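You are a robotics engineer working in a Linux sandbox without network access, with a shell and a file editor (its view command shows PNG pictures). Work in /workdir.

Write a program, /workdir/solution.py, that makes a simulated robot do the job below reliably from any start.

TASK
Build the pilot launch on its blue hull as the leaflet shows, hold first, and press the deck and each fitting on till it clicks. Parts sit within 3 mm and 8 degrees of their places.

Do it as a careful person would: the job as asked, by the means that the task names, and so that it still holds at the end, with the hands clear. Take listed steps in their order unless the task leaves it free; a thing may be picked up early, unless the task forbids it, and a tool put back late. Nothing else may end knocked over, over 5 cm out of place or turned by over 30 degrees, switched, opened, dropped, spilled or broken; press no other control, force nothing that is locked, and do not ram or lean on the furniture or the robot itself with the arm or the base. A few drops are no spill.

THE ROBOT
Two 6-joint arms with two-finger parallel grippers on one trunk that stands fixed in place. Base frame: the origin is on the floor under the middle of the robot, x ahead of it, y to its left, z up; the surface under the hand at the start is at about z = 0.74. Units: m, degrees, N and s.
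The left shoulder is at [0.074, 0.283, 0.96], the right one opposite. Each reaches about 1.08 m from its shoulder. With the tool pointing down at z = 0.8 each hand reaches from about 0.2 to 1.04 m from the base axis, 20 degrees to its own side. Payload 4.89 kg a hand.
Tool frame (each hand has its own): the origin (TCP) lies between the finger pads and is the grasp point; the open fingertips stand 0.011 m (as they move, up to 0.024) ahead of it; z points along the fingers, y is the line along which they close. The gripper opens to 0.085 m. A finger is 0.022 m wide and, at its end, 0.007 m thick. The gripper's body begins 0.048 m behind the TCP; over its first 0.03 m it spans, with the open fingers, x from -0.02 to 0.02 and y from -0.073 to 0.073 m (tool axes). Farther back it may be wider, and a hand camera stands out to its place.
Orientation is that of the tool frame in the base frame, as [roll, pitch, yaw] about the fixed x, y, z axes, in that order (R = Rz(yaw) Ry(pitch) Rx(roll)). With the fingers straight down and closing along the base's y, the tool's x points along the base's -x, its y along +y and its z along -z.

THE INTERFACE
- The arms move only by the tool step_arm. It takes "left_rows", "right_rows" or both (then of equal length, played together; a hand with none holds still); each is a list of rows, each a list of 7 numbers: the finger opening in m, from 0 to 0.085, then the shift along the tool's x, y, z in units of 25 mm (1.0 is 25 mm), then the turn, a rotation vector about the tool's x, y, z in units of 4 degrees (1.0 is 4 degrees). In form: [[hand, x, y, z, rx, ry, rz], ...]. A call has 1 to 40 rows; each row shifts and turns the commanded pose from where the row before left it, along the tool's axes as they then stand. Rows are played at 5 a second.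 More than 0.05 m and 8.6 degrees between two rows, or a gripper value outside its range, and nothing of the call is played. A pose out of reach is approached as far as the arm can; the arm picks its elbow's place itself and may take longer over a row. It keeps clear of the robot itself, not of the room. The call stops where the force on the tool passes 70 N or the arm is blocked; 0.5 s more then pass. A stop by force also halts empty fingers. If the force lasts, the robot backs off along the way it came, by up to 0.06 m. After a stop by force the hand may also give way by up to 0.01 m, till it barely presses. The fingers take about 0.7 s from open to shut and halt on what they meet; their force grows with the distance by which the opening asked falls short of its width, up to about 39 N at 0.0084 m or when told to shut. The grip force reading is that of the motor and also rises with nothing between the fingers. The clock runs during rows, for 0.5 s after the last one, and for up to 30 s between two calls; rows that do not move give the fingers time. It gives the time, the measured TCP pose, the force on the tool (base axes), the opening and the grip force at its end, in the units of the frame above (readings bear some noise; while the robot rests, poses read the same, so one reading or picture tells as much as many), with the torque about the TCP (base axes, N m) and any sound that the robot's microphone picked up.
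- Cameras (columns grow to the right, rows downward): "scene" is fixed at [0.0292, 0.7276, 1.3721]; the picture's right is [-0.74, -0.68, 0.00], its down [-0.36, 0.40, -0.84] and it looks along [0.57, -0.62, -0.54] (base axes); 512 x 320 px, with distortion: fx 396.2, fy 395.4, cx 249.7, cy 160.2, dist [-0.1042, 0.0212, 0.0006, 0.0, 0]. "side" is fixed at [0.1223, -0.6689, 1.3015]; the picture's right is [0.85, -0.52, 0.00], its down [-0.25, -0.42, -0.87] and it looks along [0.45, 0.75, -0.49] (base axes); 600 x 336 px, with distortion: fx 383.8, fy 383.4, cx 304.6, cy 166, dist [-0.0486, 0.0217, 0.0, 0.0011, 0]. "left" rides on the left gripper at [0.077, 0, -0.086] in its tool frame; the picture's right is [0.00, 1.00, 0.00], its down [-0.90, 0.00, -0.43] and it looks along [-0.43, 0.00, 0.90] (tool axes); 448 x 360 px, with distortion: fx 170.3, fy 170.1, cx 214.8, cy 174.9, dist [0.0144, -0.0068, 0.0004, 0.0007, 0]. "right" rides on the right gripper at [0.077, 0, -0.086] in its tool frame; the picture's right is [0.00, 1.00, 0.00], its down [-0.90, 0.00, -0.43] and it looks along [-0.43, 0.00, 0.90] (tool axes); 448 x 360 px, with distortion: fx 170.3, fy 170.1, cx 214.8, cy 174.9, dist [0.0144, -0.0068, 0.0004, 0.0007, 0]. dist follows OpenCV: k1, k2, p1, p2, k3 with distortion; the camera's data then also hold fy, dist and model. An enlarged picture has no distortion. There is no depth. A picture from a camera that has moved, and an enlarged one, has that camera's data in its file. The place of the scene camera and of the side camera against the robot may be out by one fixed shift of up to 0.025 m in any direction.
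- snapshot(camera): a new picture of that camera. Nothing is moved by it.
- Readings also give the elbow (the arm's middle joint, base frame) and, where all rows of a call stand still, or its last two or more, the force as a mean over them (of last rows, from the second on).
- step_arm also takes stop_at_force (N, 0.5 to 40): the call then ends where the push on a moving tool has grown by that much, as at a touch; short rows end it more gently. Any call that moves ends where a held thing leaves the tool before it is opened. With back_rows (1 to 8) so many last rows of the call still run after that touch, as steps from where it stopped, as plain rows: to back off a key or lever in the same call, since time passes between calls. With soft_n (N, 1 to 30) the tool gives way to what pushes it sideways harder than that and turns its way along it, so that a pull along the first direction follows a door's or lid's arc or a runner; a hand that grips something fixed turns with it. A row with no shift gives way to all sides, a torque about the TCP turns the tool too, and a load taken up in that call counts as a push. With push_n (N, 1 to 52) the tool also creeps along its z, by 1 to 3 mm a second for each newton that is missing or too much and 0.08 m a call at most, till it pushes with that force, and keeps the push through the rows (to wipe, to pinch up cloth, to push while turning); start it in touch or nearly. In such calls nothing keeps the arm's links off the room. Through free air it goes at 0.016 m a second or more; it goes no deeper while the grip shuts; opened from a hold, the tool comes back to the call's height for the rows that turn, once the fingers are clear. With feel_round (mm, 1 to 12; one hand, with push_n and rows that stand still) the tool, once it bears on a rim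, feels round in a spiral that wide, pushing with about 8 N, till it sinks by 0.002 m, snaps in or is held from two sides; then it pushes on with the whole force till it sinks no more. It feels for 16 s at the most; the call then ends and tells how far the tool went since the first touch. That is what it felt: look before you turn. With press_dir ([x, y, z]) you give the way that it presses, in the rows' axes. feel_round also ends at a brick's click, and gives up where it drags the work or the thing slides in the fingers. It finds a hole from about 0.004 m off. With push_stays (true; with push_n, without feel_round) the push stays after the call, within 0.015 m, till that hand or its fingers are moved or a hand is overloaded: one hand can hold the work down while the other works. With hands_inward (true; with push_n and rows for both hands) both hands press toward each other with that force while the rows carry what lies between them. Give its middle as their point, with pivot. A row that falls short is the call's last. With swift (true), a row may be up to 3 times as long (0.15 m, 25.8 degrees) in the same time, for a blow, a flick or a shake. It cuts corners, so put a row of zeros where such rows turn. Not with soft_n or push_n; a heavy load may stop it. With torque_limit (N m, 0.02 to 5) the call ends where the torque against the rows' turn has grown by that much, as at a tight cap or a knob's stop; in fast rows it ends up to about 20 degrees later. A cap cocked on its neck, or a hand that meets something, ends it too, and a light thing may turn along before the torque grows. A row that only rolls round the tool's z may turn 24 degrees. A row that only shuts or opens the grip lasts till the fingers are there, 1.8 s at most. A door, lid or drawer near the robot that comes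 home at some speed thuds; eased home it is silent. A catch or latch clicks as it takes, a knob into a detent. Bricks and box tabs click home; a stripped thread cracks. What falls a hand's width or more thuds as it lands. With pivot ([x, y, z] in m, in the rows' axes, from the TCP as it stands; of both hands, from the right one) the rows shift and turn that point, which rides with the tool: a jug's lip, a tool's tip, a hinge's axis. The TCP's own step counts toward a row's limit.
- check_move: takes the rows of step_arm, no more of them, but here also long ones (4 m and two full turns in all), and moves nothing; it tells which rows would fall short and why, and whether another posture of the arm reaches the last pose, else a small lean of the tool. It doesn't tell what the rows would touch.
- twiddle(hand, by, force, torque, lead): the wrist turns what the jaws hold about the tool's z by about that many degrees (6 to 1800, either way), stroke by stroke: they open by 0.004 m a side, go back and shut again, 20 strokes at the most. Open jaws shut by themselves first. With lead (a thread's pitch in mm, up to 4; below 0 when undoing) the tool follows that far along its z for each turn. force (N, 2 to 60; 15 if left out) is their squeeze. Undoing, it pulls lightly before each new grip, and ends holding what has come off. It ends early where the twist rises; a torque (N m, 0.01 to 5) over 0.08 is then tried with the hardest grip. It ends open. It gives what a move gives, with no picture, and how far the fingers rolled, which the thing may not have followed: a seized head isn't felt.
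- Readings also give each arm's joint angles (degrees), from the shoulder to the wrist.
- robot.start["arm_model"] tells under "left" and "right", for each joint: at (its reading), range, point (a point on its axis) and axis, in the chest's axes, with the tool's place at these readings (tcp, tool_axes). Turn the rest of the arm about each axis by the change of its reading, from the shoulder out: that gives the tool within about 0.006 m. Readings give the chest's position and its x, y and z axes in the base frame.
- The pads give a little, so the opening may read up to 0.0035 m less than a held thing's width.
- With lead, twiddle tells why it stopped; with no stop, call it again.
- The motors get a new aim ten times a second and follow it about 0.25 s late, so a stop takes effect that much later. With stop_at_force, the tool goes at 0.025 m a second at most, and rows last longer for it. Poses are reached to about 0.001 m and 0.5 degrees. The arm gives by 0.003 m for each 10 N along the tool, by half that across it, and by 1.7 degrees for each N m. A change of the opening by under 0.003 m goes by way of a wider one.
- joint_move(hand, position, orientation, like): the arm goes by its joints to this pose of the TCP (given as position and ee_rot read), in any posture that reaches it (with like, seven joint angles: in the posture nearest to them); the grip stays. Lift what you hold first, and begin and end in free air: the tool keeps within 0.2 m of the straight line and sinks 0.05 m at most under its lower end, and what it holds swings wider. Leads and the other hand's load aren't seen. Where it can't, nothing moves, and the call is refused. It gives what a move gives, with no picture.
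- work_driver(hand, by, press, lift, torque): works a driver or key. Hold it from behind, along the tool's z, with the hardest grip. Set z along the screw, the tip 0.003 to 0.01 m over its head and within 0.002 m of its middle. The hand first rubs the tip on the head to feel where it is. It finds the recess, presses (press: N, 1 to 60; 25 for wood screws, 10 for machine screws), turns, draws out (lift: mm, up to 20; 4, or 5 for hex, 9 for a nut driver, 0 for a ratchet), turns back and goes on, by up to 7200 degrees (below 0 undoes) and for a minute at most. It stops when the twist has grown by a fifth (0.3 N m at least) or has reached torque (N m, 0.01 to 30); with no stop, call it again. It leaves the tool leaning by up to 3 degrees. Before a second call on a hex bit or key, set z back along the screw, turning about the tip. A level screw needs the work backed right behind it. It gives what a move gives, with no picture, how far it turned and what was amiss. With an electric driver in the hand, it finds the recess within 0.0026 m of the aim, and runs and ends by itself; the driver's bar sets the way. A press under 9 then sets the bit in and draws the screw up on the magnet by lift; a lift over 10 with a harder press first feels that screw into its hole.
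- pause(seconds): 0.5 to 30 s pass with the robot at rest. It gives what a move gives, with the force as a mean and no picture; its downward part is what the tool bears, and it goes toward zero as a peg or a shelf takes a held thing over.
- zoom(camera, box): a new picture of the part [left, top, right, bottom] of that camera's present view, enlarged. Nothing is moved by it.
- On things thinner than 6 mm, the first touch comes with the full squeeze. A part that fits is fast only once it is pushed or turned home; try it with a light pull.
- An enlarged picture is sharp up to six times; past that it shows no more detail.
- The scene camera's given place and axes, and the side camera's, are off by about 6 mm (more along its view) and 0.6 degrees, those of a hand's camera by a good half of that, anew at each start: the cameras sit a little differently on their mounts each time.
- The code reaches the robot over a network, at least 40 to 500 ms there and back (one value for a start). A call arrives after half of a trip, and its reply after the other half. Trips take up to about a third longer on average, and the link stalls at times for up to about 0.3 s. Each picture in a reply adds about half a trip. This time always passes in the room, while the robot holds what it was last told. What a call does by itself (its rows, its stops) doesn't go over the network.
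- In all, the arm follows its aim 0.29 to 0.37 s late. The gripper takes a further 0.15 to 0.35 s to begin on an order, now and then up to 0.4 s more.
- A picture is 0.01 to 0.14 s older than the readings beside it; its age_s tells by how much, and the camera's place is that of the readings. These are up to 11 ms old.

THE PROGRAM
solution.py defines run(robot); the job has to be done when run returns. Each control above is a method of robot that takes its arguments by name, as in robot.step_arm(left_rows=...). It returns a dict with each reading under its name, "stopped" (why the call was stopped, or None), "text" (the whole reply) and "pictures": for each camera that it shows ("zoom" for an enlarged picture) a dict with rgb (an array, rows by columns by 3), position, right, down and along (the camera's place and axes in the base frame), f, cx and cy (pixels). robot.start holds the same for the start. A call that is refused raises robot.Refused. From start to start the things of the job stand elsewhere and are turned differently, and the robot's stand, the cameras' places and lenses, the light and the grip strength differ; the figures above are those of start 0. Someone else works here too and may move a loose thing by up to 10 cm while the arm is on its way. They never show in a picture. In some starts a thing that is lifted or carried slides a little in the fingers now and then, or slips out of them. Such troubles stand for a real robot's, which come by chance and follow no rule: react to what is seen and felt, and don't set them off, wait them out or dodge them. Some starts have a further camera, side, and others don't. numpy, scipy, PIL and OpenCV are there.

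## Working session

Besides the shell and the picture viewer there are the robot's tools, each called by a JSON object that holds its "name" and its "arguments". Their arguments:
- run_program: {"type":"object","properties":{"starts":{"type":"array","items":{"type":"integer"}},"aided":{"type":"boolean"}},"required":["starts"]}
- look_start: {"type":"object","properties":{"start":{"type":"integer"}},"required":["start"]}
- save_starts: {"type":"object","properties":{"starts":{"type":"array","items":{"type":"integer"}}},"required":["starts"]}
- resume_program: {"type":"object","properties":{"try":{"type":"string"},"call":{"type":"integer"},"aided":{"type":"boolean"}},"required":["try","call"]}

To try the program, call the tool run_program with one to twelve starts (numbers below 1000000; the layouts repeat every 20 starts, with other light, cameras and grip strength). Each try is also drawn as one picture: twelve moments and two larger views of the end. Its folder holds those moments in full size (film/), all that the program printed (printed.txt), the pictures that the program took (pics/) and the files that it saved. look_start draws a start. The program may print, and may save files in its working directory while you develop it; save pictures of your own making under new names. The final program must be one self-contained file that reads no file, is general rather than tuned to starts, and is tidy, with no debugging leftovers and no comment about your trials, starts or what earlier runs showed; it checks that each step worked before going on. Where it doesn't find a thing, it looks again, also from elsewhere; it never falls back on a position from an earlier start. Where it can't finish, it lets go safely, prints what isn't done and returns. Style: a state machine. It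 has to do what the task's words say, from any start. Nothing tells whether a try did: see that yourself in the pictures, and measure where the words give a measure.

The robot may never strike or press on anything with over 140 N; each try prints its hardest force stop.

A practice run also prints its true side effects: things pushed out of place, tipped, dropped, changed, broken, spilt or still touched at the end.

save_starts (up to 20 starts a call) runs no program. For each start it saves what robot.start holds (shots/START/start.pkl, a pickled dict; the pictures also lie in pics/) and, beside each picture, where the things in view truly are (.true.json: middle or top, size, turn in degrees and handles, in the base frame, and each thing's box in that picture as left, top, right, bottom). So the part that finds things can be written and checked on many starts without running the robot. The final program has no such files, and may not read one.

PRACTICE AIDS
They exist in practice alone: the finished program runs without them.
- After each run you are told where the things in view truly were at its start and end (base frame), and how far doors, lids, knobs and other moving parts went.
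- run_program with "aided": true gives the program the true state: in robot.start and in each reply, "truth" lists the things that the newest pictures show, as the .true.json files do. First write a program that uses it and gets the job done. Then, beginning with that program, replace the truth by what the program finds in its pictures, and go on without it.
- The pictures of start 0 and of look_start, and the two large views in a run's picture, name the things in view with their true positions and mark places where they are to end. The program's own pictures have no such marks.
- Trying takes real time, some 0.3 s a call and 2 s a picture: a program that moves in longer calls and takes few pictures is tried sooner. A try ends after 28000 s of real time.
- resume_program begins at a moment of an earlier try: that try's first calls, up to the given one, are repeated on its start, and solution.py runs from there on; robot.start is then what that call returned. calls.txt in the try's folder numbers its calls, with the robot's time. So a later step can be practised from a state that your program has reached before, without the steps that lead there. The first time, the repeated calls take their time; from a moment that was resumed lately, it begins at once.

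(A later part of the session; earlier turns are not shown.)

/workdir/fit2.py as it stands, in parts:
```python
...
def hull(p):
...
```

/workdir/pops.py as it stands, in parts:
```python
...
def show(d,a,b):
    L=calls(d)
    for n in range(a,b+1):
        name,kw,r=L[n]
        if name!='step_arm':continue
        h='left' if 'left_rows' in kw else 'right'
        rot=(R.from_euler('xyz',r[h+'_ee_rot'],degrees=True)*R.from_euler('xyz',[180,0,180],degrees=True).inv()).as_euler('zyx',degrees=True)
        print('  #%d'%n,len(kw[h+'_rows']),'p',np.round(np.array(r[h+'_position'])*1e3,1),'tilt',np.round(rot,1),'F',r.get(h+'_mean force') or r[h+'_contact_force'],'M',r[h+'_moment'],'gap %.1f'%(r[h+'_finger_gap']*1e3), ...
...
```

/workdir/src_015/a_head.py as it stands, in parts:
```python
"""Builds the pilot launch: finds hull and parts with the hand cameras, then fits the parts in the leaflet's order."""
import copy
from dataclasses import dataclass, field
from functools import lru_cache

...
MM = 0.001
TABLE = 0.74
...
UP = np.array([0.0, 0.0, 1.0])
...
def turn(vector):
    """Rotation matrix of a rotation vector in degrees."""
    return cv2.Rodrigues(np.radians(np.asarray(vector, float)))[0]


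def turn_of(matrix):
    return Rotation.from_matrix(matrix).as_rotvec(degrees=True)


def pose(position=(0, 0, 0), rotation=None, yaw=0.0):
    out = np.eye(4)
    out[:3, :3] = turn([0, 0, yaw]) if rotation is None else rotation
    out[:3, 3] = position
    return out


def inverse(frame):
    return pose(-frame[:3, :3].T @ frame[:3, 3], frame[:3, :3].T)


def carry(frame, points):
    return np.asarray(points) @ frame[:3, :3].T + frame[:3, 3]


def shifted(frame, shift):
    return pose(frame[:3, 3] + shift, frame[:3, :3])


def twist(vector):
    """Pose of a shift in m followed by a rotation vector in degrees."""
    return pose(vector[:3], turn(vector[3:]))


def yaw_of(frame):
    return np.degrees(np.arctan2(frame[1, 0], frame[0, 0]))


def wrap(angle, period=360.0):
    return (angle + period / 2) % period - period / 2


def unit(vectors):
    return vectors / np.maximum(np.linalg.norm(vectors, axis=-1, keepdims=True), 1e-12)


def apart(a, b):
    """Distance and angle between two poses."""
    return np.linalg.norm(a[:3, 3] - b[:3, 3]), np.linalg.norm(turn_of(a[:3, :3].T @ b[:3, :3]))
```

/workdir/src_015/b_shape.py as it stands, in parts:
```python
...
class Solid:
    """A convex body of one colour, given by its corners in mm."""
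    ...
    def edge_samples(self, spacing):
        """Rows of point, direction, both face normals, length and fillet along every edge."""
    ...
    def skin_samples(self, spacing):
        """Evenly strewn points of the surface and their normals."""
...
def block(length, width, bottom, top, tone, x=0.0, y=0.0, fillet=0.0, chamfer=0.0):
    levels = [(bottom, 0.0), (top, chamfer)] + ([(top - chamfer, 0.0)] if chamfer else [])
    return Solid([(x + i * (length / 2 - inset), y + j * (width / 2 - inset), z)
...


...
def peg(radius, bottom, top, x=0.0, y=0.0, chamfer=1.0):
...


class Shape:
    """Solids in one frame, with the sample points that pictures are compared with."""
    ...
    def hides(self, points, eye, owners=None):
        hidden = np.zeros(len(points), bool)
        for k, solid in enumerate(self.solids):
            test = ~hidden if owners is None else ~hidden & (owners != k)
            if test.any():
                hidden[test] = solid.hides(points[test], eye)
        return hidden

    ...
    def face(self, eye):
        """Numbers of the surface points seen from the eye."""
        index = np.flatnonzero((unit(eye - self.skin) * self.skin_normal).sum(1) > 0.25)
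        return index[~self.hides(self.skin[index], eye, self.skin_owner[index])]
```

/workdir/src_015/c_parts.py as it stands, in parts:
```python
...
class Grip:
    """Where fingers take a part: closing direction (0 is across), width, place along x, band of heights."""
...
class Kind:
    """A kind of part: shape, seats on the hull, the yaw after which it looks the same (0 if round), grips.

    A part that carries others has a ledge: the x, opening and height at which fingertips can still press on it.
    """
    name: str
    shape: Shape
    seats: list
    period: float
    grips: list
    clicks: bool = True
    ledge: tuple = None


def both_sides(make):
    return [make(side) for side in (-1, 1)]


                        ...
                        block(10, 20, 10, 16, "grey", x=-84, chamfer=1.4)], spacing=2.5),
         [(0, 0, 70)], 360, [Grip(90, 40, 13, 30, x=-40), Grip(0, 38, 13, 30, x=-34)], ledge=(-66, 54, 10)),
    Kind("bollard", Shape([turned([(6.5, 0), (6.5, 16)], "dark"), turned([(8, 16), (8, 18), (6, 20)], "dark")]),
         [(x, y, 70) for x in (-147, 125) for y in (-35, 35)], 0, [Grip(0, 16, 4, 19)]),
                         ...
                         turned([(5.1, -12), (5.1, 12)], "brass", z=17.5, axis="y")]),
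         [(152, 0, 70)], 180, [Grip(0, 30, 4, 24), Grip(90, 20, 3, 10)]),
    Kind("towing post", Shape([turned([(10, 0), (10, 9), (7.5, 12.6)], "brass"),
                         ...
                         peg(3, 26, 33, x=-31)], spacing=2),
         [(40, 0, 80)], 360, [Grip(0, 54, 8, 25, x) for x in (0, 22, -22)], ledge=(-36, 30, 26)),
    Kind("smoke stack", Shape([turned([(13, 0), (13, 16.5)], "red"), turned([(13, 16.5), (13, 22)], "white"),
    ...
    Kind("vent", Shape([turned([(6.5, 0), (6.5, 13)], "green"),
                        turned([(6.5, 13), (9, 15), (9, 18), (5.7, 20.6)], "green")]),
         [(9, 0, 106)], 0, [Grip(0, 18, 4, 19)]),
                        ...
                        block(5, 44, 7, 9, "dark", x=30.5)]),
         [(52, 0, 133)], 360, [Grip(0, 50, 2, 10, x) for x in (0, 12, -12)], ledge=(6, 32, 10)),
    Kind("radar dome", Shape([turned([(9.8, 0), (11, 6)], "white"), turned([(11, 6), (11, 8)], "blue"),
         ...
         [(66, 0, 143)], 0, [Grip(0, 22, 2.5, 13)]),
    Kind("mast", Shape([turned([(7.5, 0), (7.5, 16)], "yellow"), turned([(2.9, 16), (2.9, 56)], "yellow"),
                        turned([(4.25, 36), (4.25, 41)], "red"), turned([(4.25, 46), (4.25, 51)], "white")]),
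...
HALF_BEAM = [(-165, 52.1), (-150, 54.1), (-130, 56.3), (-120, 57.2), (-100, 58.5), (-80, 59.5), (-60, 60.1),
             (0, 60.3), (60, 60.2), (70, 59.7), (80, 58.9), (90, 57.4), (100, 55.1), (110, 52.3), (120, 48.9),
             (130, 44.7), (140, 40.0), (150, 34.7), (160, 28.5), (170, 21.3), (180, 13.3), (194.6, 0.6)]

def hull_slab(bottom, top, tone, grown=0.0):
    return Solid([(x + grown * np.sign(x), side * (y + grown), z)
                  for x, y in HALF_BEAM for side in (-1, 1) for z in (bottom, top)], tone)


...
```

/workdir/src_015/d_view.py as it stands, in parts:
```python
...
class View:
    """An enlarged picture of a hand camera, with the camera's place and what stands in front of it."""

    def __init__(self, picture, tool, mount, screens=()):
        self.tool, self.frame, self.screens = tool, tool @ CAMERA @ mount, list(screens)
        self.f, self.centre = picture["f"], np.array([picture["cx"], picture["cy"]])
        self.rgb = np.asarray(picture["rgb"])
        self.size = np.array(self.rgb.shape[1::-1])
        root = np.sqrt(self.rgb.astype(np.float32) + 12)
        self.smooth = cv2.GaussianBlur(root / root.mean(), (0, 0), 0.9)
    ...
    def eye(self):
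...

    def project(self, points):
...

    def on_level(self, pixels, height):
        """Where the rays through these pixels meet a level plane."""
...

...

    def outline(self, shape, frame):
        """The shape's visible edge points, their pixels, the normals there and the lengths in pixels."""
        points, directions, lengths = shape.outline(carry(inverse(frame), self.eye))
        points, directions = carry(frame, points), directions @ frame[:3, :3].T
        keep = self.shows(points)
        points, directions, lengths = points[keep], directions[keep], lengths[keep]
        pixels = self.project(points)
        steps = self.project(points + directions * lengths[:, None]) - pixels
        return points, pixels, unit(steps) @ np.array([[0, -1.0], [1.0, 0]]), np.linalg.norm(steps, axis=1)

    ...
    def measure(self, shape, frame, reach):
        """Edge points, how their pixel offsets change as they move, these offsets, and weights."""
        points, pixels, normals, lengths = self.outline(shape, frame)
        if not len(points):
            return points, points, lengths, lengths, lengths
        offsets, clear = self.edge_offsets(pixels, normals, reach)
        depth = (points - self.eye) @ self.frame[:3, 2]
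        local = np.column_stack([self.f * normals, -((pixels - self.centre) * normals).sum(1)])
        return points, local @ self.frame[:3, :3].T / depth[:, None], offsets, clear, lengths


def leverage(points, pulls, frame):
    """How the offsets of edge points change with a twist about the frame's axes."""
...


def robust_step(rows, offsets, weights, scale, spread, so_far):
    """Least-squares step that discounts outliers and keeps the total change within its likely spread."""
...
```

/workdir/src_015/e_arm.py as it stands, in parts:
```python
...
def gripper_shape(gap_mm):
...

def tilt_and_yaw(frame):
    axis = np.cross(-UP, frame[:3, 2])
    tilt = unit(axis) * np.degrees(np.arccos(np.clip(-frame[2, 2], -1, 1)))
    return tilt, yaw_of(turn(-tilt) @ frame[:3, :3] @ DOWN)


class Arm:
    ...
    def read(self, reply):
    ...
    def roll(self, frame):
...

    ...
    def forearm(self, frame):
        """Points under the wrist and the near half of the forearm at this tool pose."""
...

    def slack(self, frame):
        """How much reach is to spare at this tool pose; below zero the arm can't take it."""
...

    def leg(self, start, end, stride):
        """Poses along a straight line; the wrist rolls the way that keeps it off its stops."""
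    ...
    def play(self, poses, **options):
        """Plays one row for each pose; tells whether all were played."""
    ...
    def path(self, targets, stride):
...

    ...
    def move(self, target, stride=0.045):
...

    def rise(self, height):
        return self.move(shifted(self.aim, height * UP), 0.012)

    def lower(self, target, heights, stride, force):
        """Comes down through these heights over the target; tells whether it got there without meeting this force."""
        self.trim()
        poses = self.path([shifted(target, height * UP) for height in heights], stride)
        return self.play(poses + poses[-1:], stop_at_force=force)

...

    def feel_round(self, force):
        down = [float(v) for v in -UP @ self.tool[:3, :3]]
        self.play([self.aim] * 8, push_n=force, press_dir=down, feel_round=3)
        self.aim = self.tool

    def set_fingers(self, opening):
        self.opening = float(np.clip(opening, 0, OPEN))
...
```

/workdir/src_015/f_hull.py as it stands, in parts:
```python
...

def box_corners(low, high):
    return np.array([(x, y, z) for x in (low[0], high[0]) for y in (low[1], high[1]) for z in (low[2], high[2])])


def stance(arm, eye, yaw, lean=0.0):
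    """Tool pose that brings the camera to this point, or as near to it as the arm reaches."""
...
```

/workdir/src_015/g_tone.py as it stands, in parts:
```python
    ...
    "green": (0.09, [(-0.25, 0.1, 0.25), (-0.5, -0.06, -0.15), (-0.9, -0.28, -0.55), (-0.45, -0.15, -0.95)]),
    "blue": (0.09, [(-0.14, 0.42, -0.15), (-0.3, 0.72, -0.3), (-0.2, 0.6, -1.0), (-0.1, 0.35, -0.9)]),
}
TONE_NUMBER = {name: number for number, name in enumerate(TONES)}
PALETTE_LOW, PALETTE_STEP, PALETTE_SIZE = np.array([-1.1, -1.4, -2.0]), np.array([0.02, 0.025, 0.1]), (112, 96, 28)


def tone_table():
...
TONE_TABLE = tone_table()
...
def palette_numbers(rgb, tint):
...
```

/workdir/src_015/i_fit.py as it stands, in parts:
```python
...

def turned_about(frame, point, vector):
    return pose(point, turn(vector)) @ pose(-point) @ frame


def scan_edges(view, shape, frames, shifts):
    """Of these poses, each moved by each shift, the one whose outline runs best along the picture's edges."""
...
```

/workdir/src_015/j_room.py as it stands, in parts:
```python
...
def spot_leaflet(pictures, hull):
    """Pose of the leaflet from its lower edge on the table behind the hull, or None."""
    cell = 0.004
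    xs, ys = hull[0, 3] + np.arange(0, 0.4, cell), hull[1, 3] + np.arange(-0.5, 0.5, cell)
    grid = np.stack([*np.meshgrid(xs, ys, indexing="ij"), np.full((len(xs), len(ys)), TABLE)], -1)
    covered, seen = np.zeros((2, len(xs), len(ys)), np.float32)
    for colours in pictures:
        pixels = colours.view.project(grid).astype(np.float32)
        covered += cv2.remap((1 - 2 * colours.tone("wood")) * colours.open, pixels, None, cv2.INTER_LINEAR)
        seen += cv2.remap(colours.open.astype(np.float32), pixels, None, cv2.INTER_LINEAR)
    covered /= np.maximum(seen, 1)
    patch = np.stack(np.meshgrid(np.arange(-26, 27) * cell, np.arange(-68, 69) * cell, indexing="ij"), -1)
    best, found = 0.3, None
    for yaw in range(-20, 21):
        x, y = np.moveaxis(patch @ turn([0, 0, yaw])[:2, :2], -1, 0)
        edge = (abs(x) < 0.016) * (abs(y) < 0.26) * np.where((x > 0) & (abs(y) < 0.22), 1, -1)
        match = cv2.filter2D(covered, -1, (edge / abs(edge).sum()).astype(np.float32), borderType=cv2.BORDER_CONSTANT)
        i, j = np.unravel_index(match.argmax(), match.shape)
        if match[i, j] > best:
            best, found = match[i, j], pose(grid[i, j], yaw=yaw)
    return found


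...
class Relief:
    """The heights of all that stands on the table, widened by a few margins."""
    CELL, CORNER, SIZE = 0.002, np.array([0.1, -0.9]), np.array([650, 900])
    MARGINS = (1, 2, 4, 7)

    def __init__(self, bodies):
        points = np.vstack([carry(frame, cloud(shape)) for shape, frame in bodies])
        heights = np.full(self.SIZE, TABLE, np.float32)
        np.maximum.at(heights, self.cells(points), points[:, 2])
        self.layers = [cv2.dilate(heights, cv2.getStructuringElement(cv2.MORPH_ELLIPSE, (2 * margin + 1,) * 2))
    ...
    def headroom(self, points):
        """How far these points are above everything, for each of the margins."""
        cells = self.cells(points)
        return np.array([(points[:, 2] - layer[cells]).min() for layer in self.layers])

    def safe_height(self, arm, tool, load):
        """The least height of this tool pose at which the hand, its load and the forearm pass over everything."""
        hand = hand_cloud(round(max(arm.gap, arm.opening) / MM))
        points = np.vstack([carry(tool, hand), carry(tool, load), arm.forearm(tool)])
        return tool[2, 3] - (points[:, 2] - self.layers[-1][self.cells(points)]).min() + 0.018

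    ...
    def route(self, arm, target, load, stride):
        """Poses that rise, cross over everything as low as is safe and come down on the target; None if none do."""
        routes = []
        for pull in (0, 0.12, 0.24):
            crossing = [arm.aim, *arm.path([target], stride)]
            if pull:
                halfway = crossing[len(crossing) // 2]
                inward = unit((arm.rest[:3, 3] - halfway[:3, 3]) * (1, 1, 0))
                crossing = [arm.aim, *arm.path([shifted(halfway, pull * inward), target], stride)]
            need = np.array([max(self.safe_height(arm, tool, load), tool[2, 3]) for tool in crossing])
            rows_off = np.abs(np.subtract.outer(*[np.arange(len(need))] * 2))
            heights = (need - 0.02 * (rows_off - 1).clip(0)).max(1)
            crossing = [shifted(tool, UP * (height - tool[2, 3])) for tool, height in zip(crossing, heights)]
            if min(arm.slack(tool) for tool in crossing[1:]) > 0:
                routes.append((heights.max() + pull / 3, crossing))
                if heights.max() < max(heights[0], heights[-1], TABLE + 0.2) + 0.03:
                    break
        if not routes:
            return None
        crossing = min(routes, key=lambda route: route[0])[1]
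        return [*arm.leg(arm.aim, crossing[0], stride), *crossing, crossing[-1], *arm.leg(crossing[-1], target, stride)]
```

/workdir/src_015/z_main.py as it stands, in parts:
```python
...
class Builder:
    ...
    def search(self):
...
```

View /workdir/pics/a.png

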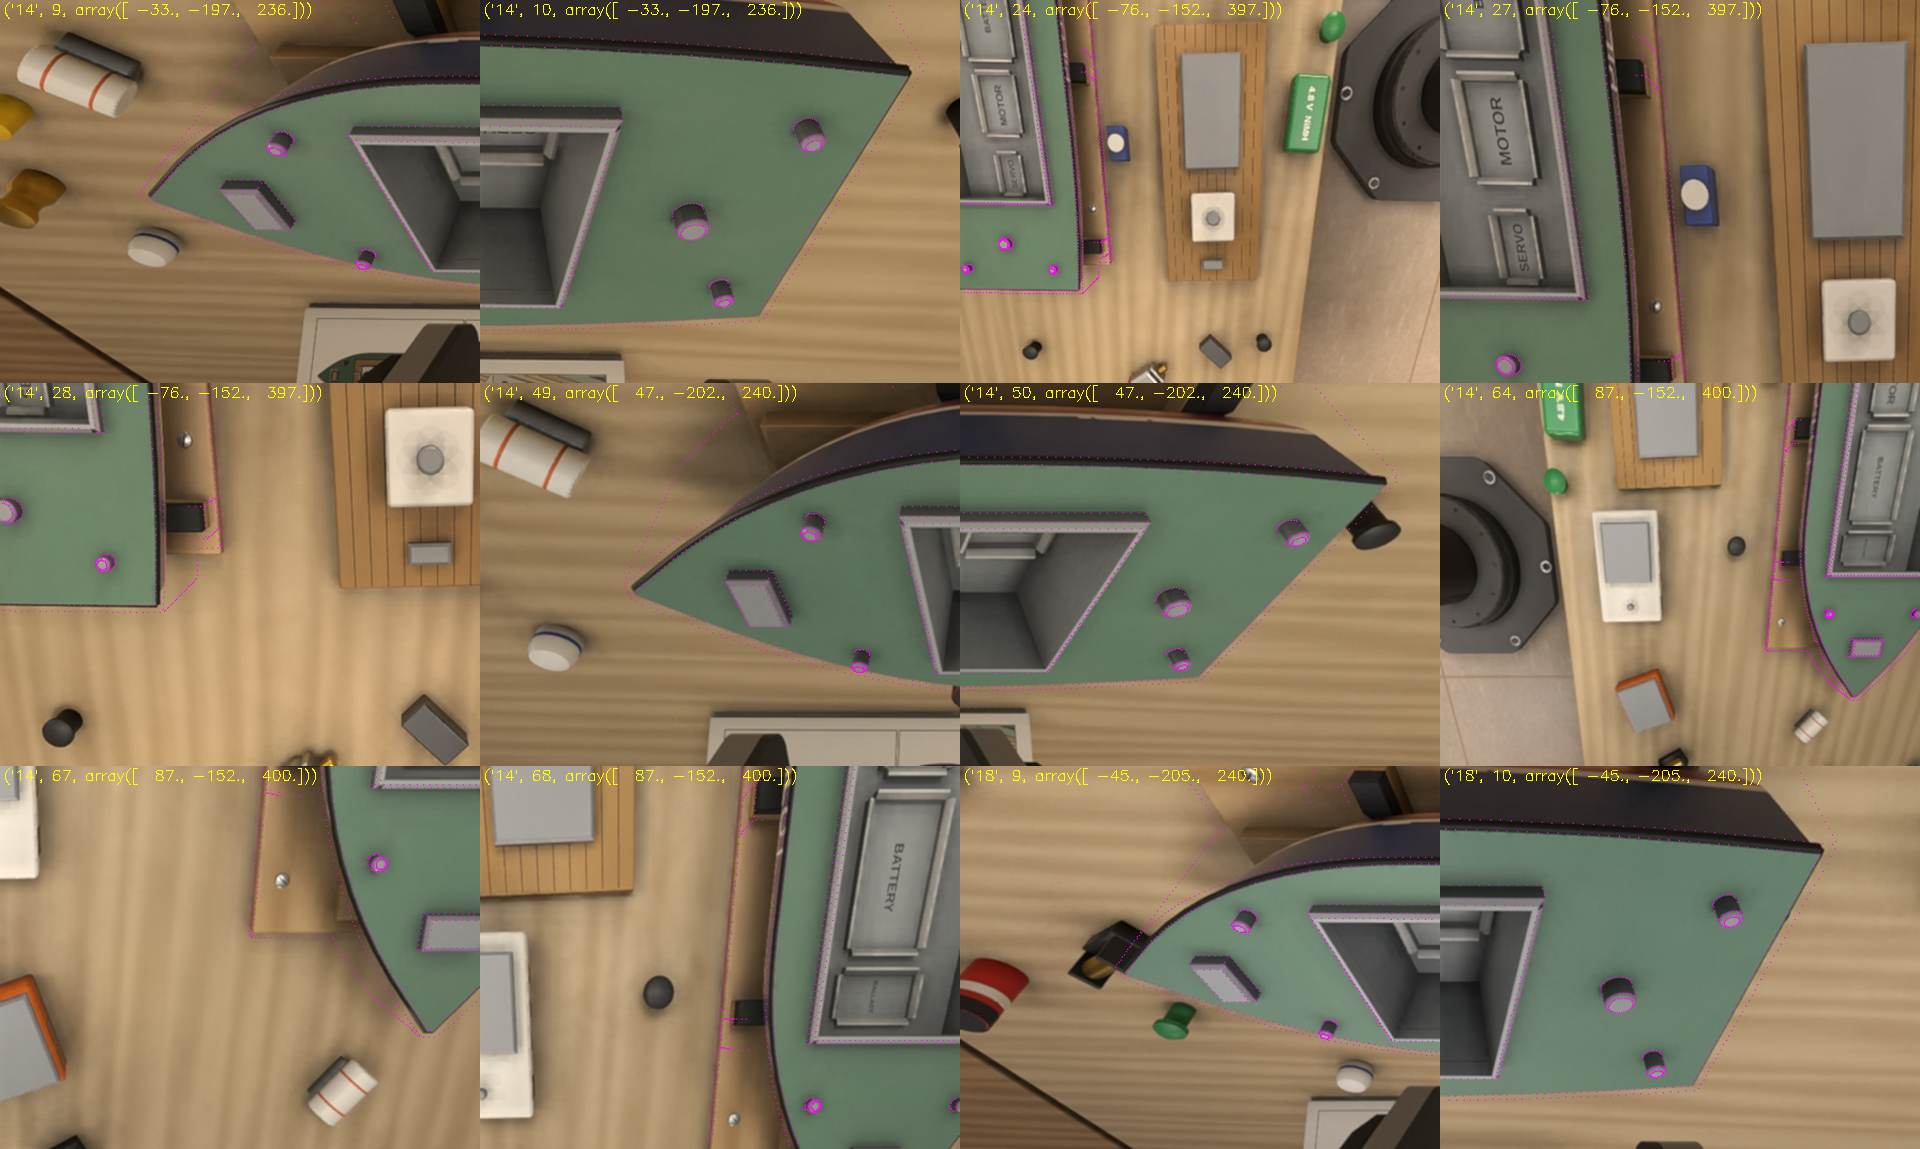

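```bash
cd /workdir && python3 - <<'E'
import re
def sub(f,a,b,n=1):
    s=open(f).read();assert s.count(a)>=1,(f,a);open(f,'w').write(s.replace(a,b) if n==0 else s.replace(a,b,n))
# ---- head
sub('src/a_head.py','import copy\n','import copy\nfrom collections import Counter\n')
sub('src/a_head.py','''def twist(vector):''','''def turned_about(frame, point, vector):
    return pose(point, turn(vector)) @ pose(-point) @ frame


def twist(vector):''')
sub('src/a_head.py','''    return np.linalg.norm(a[:3, 3] - b[:3, 3]), np.linalg.norm(turn_of(a[:3, :3].T @ b[:3, :3]))

''','''    return np.linalg.norm(a[:3, 3] - b[:3, 3]), np.linalg.norm(turn_of(a[:3, :3].T @ b[:3, :3]))


def lattice(*halves):
    """Whole steps along each axis, up to so many either way."""
    return np.indices(2 * np.array(halves) + 1).reshape(len(halves), -1).T - halves


def box_corners(low, high):
    return np.array([(x, y, z) for x in (low[0], high[0]) for y in (low[1], high[1]) for z in (low[2], high[2])])

''')
sub('src/f_hull.py','''def box_corners(low, high):
    return np.array([(x, y, z) for x in (low[0], high[0]) for y in (low[1], high[1]) for z in (low[2], high[2])])


''','')
# ---- shape
sub('src/b_shape.py','''        hidden = np.zeros(len(points), bool)
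        for k, solid''','''        hidden = np.zeros(len(points), bool)
        if not (np.linalg.norm(np.cross(unit(points - eye), self.middle - eye), axis=1) < self.radius).any():
            return hidden
        for k, solid''')
sub('src/b_shape.py','''self.skin_owner[index])]


''','''self.skin_owner[index])]
''')
# ---- parts
sub('src/c_parts.py','''    A part that carries others has a ledge: the x, opening and height at which fingertips can still press on it.
''','''    A part that can't always be pressed on the middle of its top has ledges: x, opening and height of the fingertips.
''')
sub('src/c_parts.py','    ledge: tuple = None','    ledges: list = None')
sub('src/c_parts.py','''Grip(0, 38, 13, 30, x=-34)], ledge=(-66, 54, 10)),''','''Grip(0, 38, 13, 30, x=-34)],
         ledges=[(6, 0, 16), (-66, 54, 10)]),''')
sub('src/c_parts.py','''[Grip(0, 30, 4, 24), Grip(90, 20, 3, 10)]),''','''[Grip(0, 30, 4, 24), Grip(90, 20, 3, 10)], ledges=[(0, 20, 26)]),''')
sub('src/c_parts.py','''ledge=(-36, 30, 26)),''','''ledges=[(0, 0, 32), (-36, 30, 26)]),''')
sub('src/c_parts.py','''ledge=(6, 32, 10)),''','''ledges=[(0, 32, 10), (6, 32, 10)]),''')
sub('src/c_parts.py','(5.7, 20.6)','(5.2, 21)')
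sub('src/c_parts.py','(2.9, 56)','(2.9, 57)')
s=open('src/c_parts.py').read()
s=s[:s.index('def hull_slab')]+'''def hull_pieces(levels, tone):
    """Stern, bow and both sides round the open hold. Each level has a height and a share of the length and beam."""
    def rim(aft, fore, sides):
        xs = [aft, *[x for x, _ in HALF_BEAM if aft < x < fore], fore]
        return [(x + (length - 1) * (x - np.clip(x, -98, 98)), side * beam * np.interp(x, *np.transpose(HALF_BEAM)), z)
                for x in xs for side in sides for z, length, beam in levels]

    def flank(side):
        return Solid(rim(-98, 98, [side]) + [(x, 41 * side, z) for x in (-98, 98) for z, _, _ in levels], tone)

    return [Solid(rim(-165, -98, (-1, 1)), tone), Solid(rim(98, 194.6, (-1, 1)), tone), *both_sides(flank)]


STUDS = [block(14, 24, 70, 76, "grey", x=152, chamfer=1.4), peg(4.4, 70, 77, x=-127),
         *[peg(2.9, 70, 77, x, y) for x in (-147, 125) for y in (-35, 35)]]
HULL_MARKS = Shape([Solid([(x, side * y, z) for x, y in HALF_BEAM for side in (-1, 1) for z in (69.98, 70)], "mint"),
                    block(196, 82, 70, 76, "grey", chamfer=1.4), *STUDS], creases=False)
HULL = Shape([*hull_pieces([(69.9, 1, 1), (70, 1, 1)], "mint"), *STUDS,
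              *hull_pieces([(16, 0.6, 0.8), (69.9, 1.04, 1.05)], "navy"), block(196, 82, 16, 42.5, "hold"),
              *both_sides(lambda side: block(196, 2, 42, 76, "hold", y=40 * side)),
              *both_sides(lambda side: block(2, 82, 42, 76, "hold", x=97 * side)),
              block(320, 136, 0, 10, "plank", x=7), *[block(14, 136, 10, 36, "dark", x=x) for x in (-137, 0, 95)]],
             spacing=2)


'''
open('src/c_parts.py','w').write(s)
# ---- view
sub('src/d_view.py','"""An enlarged picture of a hand camera, with the camera\'s place and what stands in front of it."""','"""An enlarged picture of a hand camera, with the camera\'s place and the known bodies that it may show."""')
sub('src/d_view.py','screens','bodies',0)
sub('src/d_view.py','''    def outline(self, shape, frame):''','''    def paint(self):
        """The depth and the tone of the known bodies at each pixel; the bare table is left infinitely deep."""
        depths, tones = np.full(self.size[::-1], np.inf, np.float32), np.zeros(self.size[::-1], np.uint8)
        for shape, frame in self.bodies:
            camera = inverse(frame) @ self.frame
            for solid in shape.solids:
                corners = carry(frame, solid.corners)
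                planes = solid.planes[solid.planes @ camera[:, 3] > 0] @ camera
                if ((corners - self.eye) @ self.frame[:3, 2]).min() < 0.01 or not len(planes):
                    continue
                border = cv2.convexHull(self.project(corners).round().astype(np.int32))
                rows, columns = np.nonzero(cv2.fillConvexPoly(np.zeros_like(tones), border, 1))
                slopes = (np.column_stack([columns, rows]) - self.centre) / self.f @ planes[:, :2].T + planes[:, 2]
                depth = (planes[:, 3] / np.maximum(-slopes, 1e-6)).max(1)
                nearer = depth < depths[rows, columns]
                pixels = rows[nearer], columns[nearer]
                depths[pixels], tones[pixels] = depth[nearer], TONE_NUMBER[solid.tone]
        return depths, tones

    def outline(self, shape, frame):''')
sub('src/d_view.py','"""Edge points, how their pixel offsets change as they move, these offsets, and weights."""','"""Edge points, how their pixel offsets change as they move, these offsets, their clearness and lengths."""')
# ---- arm
sub('src/e_arm.py','"dark"','"any"',0)
sub('src/e_arm.py','screens','bodies',0)
sub('src/e_arm.py','''    def feel_round(self, force):
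        down = [float(v) for v in -UP @ self.tool[:3, :3]]
        self.play([self.aim] * 8, push_n=force, press_dir=down, feel_round=3)
        self.aim = self.tool

''','')
sub('src/e_arm.py','''def tilt_and_yaw(frame):''','''def over(tool, height):
    """The tool pose raised by this height in the plane of its pads."""
    closing = tool[:3, 1]
    return shifted(tool, height * unit(UP - closing * closing[2]))


def tilt_and_yaw(frame):''')
sub('src/e_arm.py','self.path([shifted(target, height * UP) for height in heights], stride)','self.path([over(target, height) for height in heights], stride)')
sub('src/e_arm.py','self.move(shifted(self.aim, height * UP), 0.012)','self.move(over(self.aim, height), 0.012)')
# ---- tones
sub('src/g_tone.py','''(-0.1, 0.35, -0.9)]),
''','''(-0.1, 0.35, -0.9)]),
    "mint": (0.045, [(-0.31, 0.08, 0.2), (-0.34, 0.06, -0.25), (-0.28, 0.04, -0.8)]),
    "navy": (0.07, [(-0.02, 0.1, -1.8), (-0.08, 0.35, -1.1), (-0.08, 0.2, -0.5)]),
    "hold": (0.04, [(-0.1, 0.17, -0.7), (-0.14, 0.21, -0.2), (-0.14, 0.21, 0.4)]),
    "any": (9.0, [(0, 0, -2.0), (0, 0, 0.8)]),
''')
E
git -C /workdir status 2>/dev/null | head -1
rm src/h_find.py src/i_fit.py src/j_room.py
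cat > src/h_room.py <<'E'


# ---------------------------------------------------------------- room to move

LEAFLET = Shape([Solid([(x, y, z) for x, z in ((-2, 0), (182, 265), (190, 265), (190, 0)) for y in (-222, 222)],
                       "any")], spacing=3)
NO_LOAD = np.zeros((0, 3))


def spot_leaflet(pictures, hull):
    """Pose of the leaflet from its lower edge on the table behind the hull, or None."""
    cell = 0.004
    xs, ys = hull[0, 3] + np.arange(0, 0.4, cell), hull[1, 3] + np.arange(-0.5, 0.5, cell)
    grid = np.stack([*np.meshgrid(xs, ys, indexing="ij"), np.full((len(xs), len(ys)), TABLE)], -1)
    covered, seen = np.zeros((2, len(xs), len(ys)), np.float32)
    for colours in pictures:
        pixels, bare = colours.view.project(grid).astype(np.float32), np.isinf(colours.depths).astype(np.float32)
        covered += cv2.remap((1 - 2 * colours.known) * bare, pixels, None, cv2.INTER_LINEAR)
        seen += cv2.remap(bare, pixels, None, cv2.INTER_LINEAR)
    covered /= np.maximum(seen, 1)
    patch = np.stack(np.meshgrid(np.arange(-26, 27) * cell, np.arange(-68, 69) * cell, indexing="ij"), -1)
    best, found = 0.3, None
    for yaw in range(-20, 21):
        x, y = np.moveaxis(patch @ turn([0, 0, yaw])[:2, :2], -1, 0)
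        edge = (abs(x) < 0.016) * (abs(y) < 0.26) * np.where((x > 0) & (abs(y) < 0.22), 1, -1)
        match = cv2.filter2D(covered, -1, (edge / abs(edge).sum()).astype(np.float32), borderType=cv2.BORDER_CONSTANT)
        i, j = np.unravel_index(match.argmax(), match.shape)
        if match[i, j] > best:
            best, found = match[i, j], pose(grid[i, j], yaw=yaw)
    return found


@lru_cache(maxsize=None)
def cloud(shape):
    return np.vstack([shape.skin, shape.edges[:, :3]])


@lru_cache(maxsize=100)
def hand_cloud(gap_mm):
    points = np.vstack([part for solid in gripper_shape(gap_mm).solids
                        for part in (solid.edge_samples(3 * MM)[:, :3], solid.skin_samples(6 * MM)[0])])
    return points[(points[:, 2] > -0.13) | (np.arange(len(points)) % 5 == 0)]


class Relief:
    """The heights of all that stands on the table, widened by a few margins."""
    CELL, CORNER, SIZE = 0.002, np.array([0.1, -0.9]), np.array([650, 900])
    MARGINS = (1, 2, 4, 7)

    def __init__(self, bodies):
        points = np.vstack([NO_LOAD, *[carry(frame, cloud(shape)) for shape, frame in bodies]])
        heights = np.full(self.SIZE, TABLE, np.float32)
        np.maximum.at(heights, self.cells(points), points[:, 2])
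        self.layers = [cv2.dilate(heights, cv2.getStructuringElement(cv2.MORPH_ELLIPSE, (2 * margin + 1,) * 2))
                       for margin in self.MARGINS]

    def cells(self, points):
        return tuple(((points[:, :2] - self.CORNER) / self.CELL).astype(int).clip(0, self.SIZE - 1).T)

    def headroom(self, points):
        """How far these points are above everything, for each of the margins."""
        cells = self.cells(points)
        return np.array([(points[:, 2] - layer[cells]).min() for layer in self.layers])

    def landings(self, view, pixel, height):
        """The places along this pixel's ray that lie so high over the table or over something on it."""
        floors = TABLE + np.linspace(0.2, 0, 101)
        places = view.on_level(pixel, floors[:, None] + height)
        touching = floors < self.layers[0][self.cells(places)] + MM
        return [*places[1:-1][touching[1:-1] & ~touching[:-2]], places[-1]]

    def safe_height(self, arm, tool, load):
        """The least height of this tool pose at which the hand, its load and the forearm pass over everything."""
        hand = hand_cloud(round(max(arm.gap, arm.opening) / MM))
        points = np.vstack([carry(tool, hand), carry(tool, load), arm.forearm(tool)])
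        return tool[2, 3] - (points[:, 2] - self.layers[-1][self.cells(points)]).min() + 0.018

    def raised(self, arm, tool, load):
        return shifted(tool, UP * max(0, self.safe_height(arm, tool, load) - tool[2, 3]))

    def route(self, arm, target, load, stride):
        """Poses that rise, cross over everything as low as is safe and come down on the target; None if none do."""
        routes = []
        for pull in (0, 0.12, 0.24):
            crossing = [arm.aim, *arm.path([target], stride)]
            if pull:
                halfway = crossing[len(crossing) // 2]
                inward = unit((arm.rest[:3, 3] - halfway[:3, 3]) * (1, 1, 0))
                crossing = [arm.aim, *arm.path([shifted(halfway, pull * inward), target], stride)]
            need = np.array([max(self.safe_height(arm, tool, load), tool[2, 3]) for tool in crossing])
            rows_off = np.abs(np.subtract.outer(*[np.arange(len(need))] * 2))
            heights = (need - 0.02 * (rows_off - 1).clip(0)).max(1)
            crossing = [shifted(tool, UP * (height - tool[2, 3])) for tool, height in zip(crossing, heights)]
            if min(arm.slack(tool) for tool in crossing[1:]) > 0:
                routes.append((heights.max() + pull / 3, crossing))
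                if heights.max() < max(heights[0], heights[-1], TABLE + 0.2) + 0.03:
                    break
        if not routes:
            return None
        crossing = min(routes, key=lambda route: route[0])[1]
        return [*arm.leg(arm.aim, crossing[0], stride), *crossing, crossing[-1], *arm.leg(crossing[-1], target, stride)]
E
cat > src/i_find.py <<'E'


# ---------------------------------------------------------------- finding parts by their colours

@dataclass(eq=False)
class Thing:
    """A part where it was last seen, how much it looked like its kind, and tool poses that failed to take it."""
    kind: Kind
    frame: np.ndarray
    likeness: float = 1.0
    failed_picks: list = field(default_factory=list)

    @property
    def middle(self):
        return carry(self.frame, self.kind.shape.middle)

    @property
    def bottom(self):
        return carry(self.frame, self.kind.shape.corners)[:, 2].min()

    @property
    def height(self):
        return np.ptp(self.kind.shape.corners @ self.frame[2, :3])

    @property
    def upright(self):
        return self.frame[2, 2] > 0.99

    def reversed(self):
        """The same thing with its ends changed over."""
        body = carry(self.frame, self.kind.shape.solids[0].corners.mean(0)) if self.upright else self.middle
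        return Thing(self.kind, turned_about(self.frame, body, 180 * UP))

    def overlaps(self, other):
        """Whether both rest at one level, the middle of either within the other."""
        offset = (other.middle - self.middle) * (1, 1, 0)
        return abs(self.bottom - other.bottom) < 0.008 and any(
            (np.abs(offset @ thing.frame[:3, :3]) < (thing.kind.shape.high - thing.kind.shape.low) / 2 + 4 * MM).all()
            for thing in (self, other))

    def carries(self, other):
        """Whether the other stands on this thing or on something that this thing carries."""
        shape, foot = self.kind.shape, carry(inverse(self.frame), other.frame[:3, 3])
        return foot[2] > MM and ((shape.low < foot) & (foot < shape.high))[:2].all()

    def sits_on(self, seat):
        """Whether it stands square on this seat, pressed home or not."""
        offset, period = inverse(seat) @ self.frame, self.kind.period
        square = self.upright and (not period or abs(wrap(yaw_of(offset), period)) < 8)
        return square and np.hypot(*offset[:2, 3]) < 0.0035 and -0.003 < offset[2, 3] < 0.009


def rests(kind):
    """The ways in which a part can lie, upright first."""
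    sides = [(0, 90, 0), (90, 0, 0), (0, -90, 0), (-90, 0, 0)][:max(1, kind.period // 90)]
    return [turn(vector) for vector in [(0, 0, 0), *sides, (180, 0, 0)]]


def at_middle(kind, rotation, place, likeness):
    return Thing(kind, pose(place - rotation @ kind.shape.middle, rotation), float(likeness))


def breadth(shape, rotation):
    return np.sqrt(np.prod(np.ptp(shape.corners @ rotation[:2].T, axis=0)))


@lru_cache(maxsize=8000)
def template(shape, direction):
    """Points of the shape and of a ring round it as seen from this direction; tones and weights of the former."""
    direction = unit(np.array(direction, float))
    index = shape.face(shape.middle + 0.3 * direction)
    tones = np.array([TONE_NUMBER[solid.tone] for solid in shape.solids], np.uint8)[shape.skin_owner]
    chosen, weights = [], []
    for tone in np.unique(tones[index]):
        members = index[tones[index] == tone]
        sample = members[np.linspace(0, len(members) - 1, min(len(members), 45)).astype(int)]
        facing = shape.skin_normal[sample] @ direction
        chosen.append(sample)
        weights.append(facing * (len(members) * facing.mean()) ** 0.75 / facing.sum())
    chosen, weights = np.concatenate(chosen), np.concatenate(weights)
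    axes = np.linalg.svd(direction[None])[2][1:]
    flat = (shape.corners - shape.middle) @ axes.T
    border = flat[ConvexHull(flat).vertices]
    border = np.vstack([border, border[:1]])
    run = np.concatenate([[0], np.cumsum(np.linalg.norm(np.diff(border, axis=0), axis=1))])
    ring = np.column_stack([np.interp(np.linspace(0, run[-1], 36, endpoint=False), run, b) for b in border.T])
    ring += 3.5 * MM * unit(np.roll(ring, -1, 0) - np.roll(ring, 1, 0)) @ np.array([[0, -1.0], [1.0, 0]])
    points = np.vstack([shape.skin[chosen] - shape.middle, ring @ axes]).astype(np.float32)
    return points, tones[chosen], (weights / weights.sum()).astype(np.float32)


def likeness(pictures, shape, rotation, places):
    """How much the pictures look like the shape, so turned, with its middle at each of these places."""
    seen, toned, known, ring_seen, ring_known = np.mean([one.tally(shape, rotation, places) for one in pictures], 0)
    least_seen = 0.75 if len(pictures) == 1 else 0.5
    return (toned - 0.85 * known) / np.maximum(seen, least_seen) * (ring_known + 2) / (ring_seen + 4)


def share_in_tone(pictures, thing):
    """How much of the thing has its right tone in the pictures, whatever else is known to be there."""
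    seen, toned, *_ = np.mean([one.tally(thing.kind.shape, thing.frame[:3, :3], thing.middle[None])
                               for one in pictures], 0)
    return toned[0] / max(seen[0], 0.5)


class Colours:
    """The colours of one view, and how far the table and the known bodies account for each of them."""

    def __init__(self, view, tint):
        self.view = view
        self.numbers = palette_numbers(view.rgb, tint)
        self.depths, tones = view.paint()
        self.depths[[0, -1]] = self.depths[:, [0, -1]] = 0
        self.known = np.max([TONE_TABLE[tone][self.numbers] * cv2.dilate(np.uint8(tones == tone), np.ones((7, 7)))
                             for tone in np.unique(tones)], 0) / np.float32(255)

    def tally(self, shape, rotation, places):
        """For each place: the shape's share that is seen, in tone, and known too; its ring's points seen, and known."""
        view, axes = self.view, self.view.frame[:3, :3]
        direction = unit(view.eye - places.mean(0)) @ rotation
        points, tones, weights = template(shape, tuple(np.round(direction * 9).astype(int).tolist()))
        local = np.float32((places - view.eye) @ axes)[:, None] + points @ np.float32(rotation.T @ axes)
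        scale = np.float32(view.f) / np.maximum(local[..., 2], np.float32(0.01))
        columns = (local[..., 0] * scale + np.float32(view.centre[0] + 0.5)).astype(int).clip(0, view.size[0] - 1)
        rows = (local[..., 1] * scale + np.float32(view.centre[1] + 0.5)).astype(int).clip(0, view.size[1] - 1)
        body, ring = np.s_[:, :len(tones)], np.s_[:, len(tones):]
        seen = local[..., 2] < self.depths[rows, columns] + 3 * MM
        known = self.known[rows, columns] * seen
        toned = TONE_TABLE[tones, self.numbers[rows[body], columns[body]]] * seen[body] / np.float32(255)
        return (seen[body] @ weights, toned @ weights, toned * known[body] @ weights,
                seen[ring].sum(1), known[ring].sum(1))

    def blots(self, shape, rest, most):
        """Pixels round which there is an unexplained blot with the shape's size and share of tones."""
        view = self.view
        per_metre = view.f / ((view.on_level(view.size / 2, TABLE + 0.012) - view.eye) @ view.frame[:3, 2])
        width = 0.3 * breadth(shape, rest) * per_metre
        step = max(1, int(width / 2.5))
        numbers, strange = self.numbers[::step, ::step], (1 - self.known[::step, ::step]) / np.float32(255)
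        _, tones, weights = template(shape, tuple(np.round(rest[2] * 9).astype(int).tolist()))
        shares = np.bincount(tones, weights)
        maps = {tone: TONE_TABLE[tone][numbers] * strange for tone in np.flatnonzero(shares)}
        near = [cv2.GaussianBlur(image, (0, 0), width / step) for image in maps.values()]
        blot = sum(shares[tone] * np.tanh(image / shares[tone]) for tone, image in zip(maps, near))
        blot -= 0.6 * cv2.GaussianBlur(np.max(list(maps.values()), 0), (0, 0), 2.5 * width / step)
        rows, columns = np.nonzero((blot == ndimage.maximum_filter(blot, 5)) & (blot > 0.14))
        return np.column_stack([columns, rows])[np.argsort(-blot[rows, columns])[:most]] * step

    def best_pose(self, kind, rest, place):
        """The pose near this place of the middle, resting as given, that looks most like the picture."""
        shape = kind.shape
        period = kind.period if abs(rest[2, 2]) > 0.9 else 360
        yaws = np.arange(0, period, 10 if shape.radius > 0.06 else 15) if period else [0]
        step, swing = max(breadth(shape, rest) / 8, shape.radius / 8, 2.5 * MM), 6
        for half in (3, 2, 1, 1):
            places = place + step * lattice(half, half, 0)
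            scores = np.array([likeness([self], shape, turn([0, 0, yaw]) @ rest, places) for yaw in yaws])
            i, j = np.unravel_index(scores.argmax(), scores.shape)
            yaw, place, step = yaws[i], places[j], step / 2
            if scores[i, j] < 0.2:
                break
            yaws, swing = (yaw + np.array([0, -swing, swing]) if period else [0]), swing / 2
        return at_middle(kind, turn([0, 0, yaw]) @ rest, place, scores[i, j])

    def candidates(self, kind, rest, relief):
        """What might be a part of this kind that rests in this way on anything in the relief."""
        height = -((kind.shape.corners - kind.shape.middle) @ rest[2]).min()
        return [self.best_pose(kind, rest, place) for pixel in self.blots(kind.shape, rest, 3 + len(kind.seats))
                for place in relief.landings(self.view, pixel, height)]


def sort_out(candidates, wanted, least):
    """The likeliest things that don't overlap, no more of each kind than is wanted."""
    wanted, chosen = list(wanted), []
    for thing in sorted(candidates, key=lambda thing: -thing.likeness * thing.kind.shape.radius ** 0.1):
        if thing.likeness > least and thing.kind in wanted and not any(map(thing.overlaps, chosen)):
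            wanted.remove(thing.kind)
            chosen.append(thing)
    return chosen


def polish(pictures, thing, swings):
    """The pose near the thing's, at any height and turned by these swings in turn, that looks most like all views."""
    shape, rotation, place = thing.kind.shape, thing.frame[:3, :3], thing.middle
    step = max(shape.radius / 8, 3 * MM)
    for swing in swings:
        places = place + step * lattice(2, 2, 2)
        rotations = [rotation] + [turn(swing * axis) @ rotation for axis in (*np.eye(3), *-np.eye(3)) if swing]
        scores = np.array([likeness(pictures, shape, one, places) for one in rotations])
        i, j = np.unravel_index(scores.argmax(), scores.shape)
        rotation, place, step = rotations[i], places[j], 0.6 * step
    return at_middle(thing.kind, rotation, place, scores[i, j])
E
cat > src/j_fit.py <<'E'


# ---------------------------------------------------------------- measuring parts by their edges

@dataclass
class Match:
    """A thing, and the share of its outline that lies on edges of the pictures."""
    thing: Thing
    met: float = 0.0

    def worth(self, pictures):
        thing = self.thing
        return self.met + 1.5 * likeness(pictures, thing.kind.shape, thing.frame[:3, :3], thing.middle[None])[0]


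def surroundings(thing, margin):
    return carry(thing.frame, box_corners(thing.kind.shape.low - margin, thing.kind.shape.high + margin))


def pixels_per_mm(view, thing):
    return MM * view.f / np.linalg.norm(view.eye - thing.middle)


def edge_grain(view, blur):
    """How strongly the picture changes across, diagonally and down, each from 0 to 1."""
    across, down = (cv2.Sobel(view.smooth, -1, dx, 1 - dx, ksize=1) / 2 for dx in (1, 0))
    grain = np.dstack([(a * b).sum(2) for a, b in ((across, across), (across, down), (down, down))])
    return cv2.GaussianBlur(grain / (grain[..., :1] + grain[..., 2:] + 0.03 ** 2), (0, 0), blur)


def sample(image, view, points):
    return cv2.remap(image, view.project(points).astype(np.float32), None, cv2.INTER_LINEAR)


def scan_edges(view, thing, yaws, shifts):
    """The thing so turned and shifted that its outline runs best along the picture's edges."""
    grain = edge_grain(view, 0.25 * pixels_per_mm(view, thing))
    best, found = -1, thing.frame
    for yaw in yaws:
        frame = turned_about(thing.frame, thing.middle, yaw * UP)
        points, _, normals, lengths = view.outline(thing.kind.shape, frame)
        if len(points) < 8:
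            continue
        points, (nx, ny), lengths = (part[..., ::1 + len(points) // 160] for part in (points.T, normals.T, lengths))
        weights = np.column_stack([nx * nx, 2 * nx * ny, ny * ny]) * (lengths / lengths.sum())[:, None]
        scores = (sample(grain, view, points.T + shifts[:, None]) * weights).sum((1, 2))
        if scores.max() > best:
            best, found = scores.max(), shifted(frame, shifts[scores.argmax()])
    return Thing(thing.kind, found)


def fit_edges(views, thing, spread, reaches=(0.9, 0.6, 0.4, 0.3, 0.3)):
    """Shifts the thing and turns it about its middle, within the spread, till its outline lies on the views' edges."""
    total, spread, pivot = np.zeros(6), np.array(spread, float) + 1e-7, pose(thing.middle)
    held, per_mm = inverse(pivot) @ thing.frame, np.mean([pixels_per_mm(view, thing) for view in views])
    for reach in reaches:
        moved = pivot @ twist(total)
        measures = [view.measure(thing.kind.shape, moved @ held, max(reach * per_mm, 1.2)) for view in views]
        points, pulls, offsets, clear, lengths = map(np.concatenate, zip(*measures))
        if len(points) < 8 * len(views):
            return Match(thing)
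        total += robust_step(leverage(points, pulls, moved), offsets, clear * lengths / 10,
                             max(0.7 * reach * per_mm, 1), spread, total)
    met = np.average((np.abs(offsets) < max(0.4 * per_mm, 1)) * np.minimum(2 * clear, 1), weights=lengths)
    return Match(Thing(thing.kind, pivot @ twist(total) @ held), met)


def fit_resting(view, thing, reach):
    """Place and yaw of a part that keeps its height and tilt, no point of it farther than reach from the thing's."""
    steps, has_yaw = np.arange(-reach, reach + 1e-9, 0.7 * MM), bool(thing.kind.period) or not thing.upright
    seed = scan_edges(view, thing, np.degrees(steps / thing.kind.shape.radius) if has_yaw else [0],
                      np.array([(x, y, 0) for x in steps for y in steps]))
    return fit_edges([view], seed, (0.002, 0.002, 0, 0, 0, 4 * has_yaw))


def pinpoint(view, tint, thing):
    """The thing's pose as a close view shows it near where it was last seen; None if it is gone."""
    colours, seeds = Colours(view, tint), [thing]
    if thing.upright:
        seeds.append(colours.best_pose(thing.kind, thing.frame[:3, :3], thing.middle))
    match = max((fit_resting(view, seed, 0.006) for seed in seeds), key=lambda match: match.met)
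    if thing.upright and thing.kind.period == 360:
        match = max(match, fit_resting(view, match.thing.reversed(), 0.002), key=lambda match: match.worth([colours]))
    return match.thing.frame if match.met > 0.4 and share_in_tone([colours], match.thing) > 0.3 else None


def settle(views, match):
    """Stands a part that is all but upright exactly so, and rolls a round one till its y is level."""
    thing, kind = match.thing, match.thing.kind
    if thing.upright:
        place = thing.middle - UP * (thing.middle[2] - kind.shape.middle[2] - TABLE) * (thing.bottom < TABLE + 0.003)
        thing = at_middle(kind, turn([0, 0, yaw_of(thing.frame)]), place, 1)
        return fit_edges(views, thing, (0.002, 0.002, 0.002 * (thing.bottom > TABLE + MM), 0, 0, 4 * bool(kind.period)))
    if not kind.period:
        thing.frame = thing.frame @ pose(yaw=np.degrees(np.arctan2(thing.frame[2, 1], thing.frame[2, 0])))
    return match


def locate(views, tint, guess, relief):
    """The part of the guess's kind that views from all round show, however it lies; None if they show none."""
    kind, pictures = guess.kind, [Colours(view, tint) for view in views]
    seeds = [guess]
    for rest in rests(kind):
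        found = [polish(pictures, thing, [0]) for colours in pictures
                 for thing in colours.candidates(kind, rest, relief) if thing.likeness > 0.15]
        if found:
            best = polish(pictures, max(found, key=lambda thing: thing.likeness), [0, 0, 0])
            seeds += [best, best.reversed()][:1 + (kind.period == 360 or abs(rest[2, 2]) < 0.5)]
    seeds += [polish(pictures, seed, (25, 18, 12, 8, 5)) for seed in seeds]
    matches = [fit_edges(views, seed, (0.003,) * 3 + (10,) * 3, (2, 1.5, 1.2, 0.9, 0.6, 0.4, 0.3, 0.3))
               for seed in seeds]
    match = settle(views, max(matches, key=lambda match: match.worth(pictures) + 0.05 * match.thing.upright))
    return match.thing if match.met > 0.45 and share_in_tone(pictures, match.thing) > 0.4 else None


def slide_between(before, after, thing):
    """How far a held thing, given as the first view shows it, has slid down by the second; how well both agree."""
    points, _, normals, _ = before.outline(thing.kind.shape, thing.frame)
    if len(points) < 8:
        return 0.0, 0.0
    across = normals @ before.frame[:3, :2].T
    band = np.vstack([points + offset * across for offset in np.linspace(-1.5, 1.5, 11) * MM])[None]
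    slides = np.arange(-3, 12, 0.25) * MM
    moved = carry(after.tool @ inverse(before.tool), band) - slides[:, None, None] * UP
    then, now = (sample(edge_grain(view, 0.15 * pixels_per_mm(before, thing)), view, place)[..., ::2].sum(-1)
                 for view, place in ((before, band), (after, moved)))
    agreement = unit(now - now.mean(1, keepdims=True)) @ unit(then[0] - then.mean())
    best = (agreement - 0.01 * np.abs(slides) / MM).argmax()
    return slides[best], agreement[best]
E
python3 - <<'E'
import glob,re,numpy as np
# gap right after grasp vs after carry
import collections
D=collections.defaultdict(list)
for f in glob.glob('/workdir/runs/01[56]_start*/events.txt'):
    st=None;g0=g1=None;k=None
    for l in open(f):
        m=re.match(r'(\d+)s #(\d+) (\w+) ?(.*)',l)
        if m:
            if m[3]=='approach':k=m[4].split(' left')[0].split(' right')[0]
            if m[3]=='check_hold' and g0 and g1:D[k].append(round(g1-g0,1))
            st=m[3];continue
        m=re.search(r'gap ([\d.]+)',l)
        if m and st=='grasp':g0=float(m[1])
        if m and st=='carry_over':g1=float(m[1])
for k,v in D.items():print(k,min(v),max(v))
E
```

```text
trim weight 0.0 0.0
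battery -0.2 0.0
motor 0.0 0.0
servo 0.0 0.0
deck 0.0 0.0
bollard 0.0 0.0
winch 0.0 0.0
towing post 0.0 0.0
life raft 0.0 0.0
cabin 0.0 0.0
smoke stack 0.0 0.0
vent 0.0 0.0
wheelhouse 0.0 0.0
roof 0.0 0.4
radar dome -4.4 0.0
mast 0.0 0.0
```

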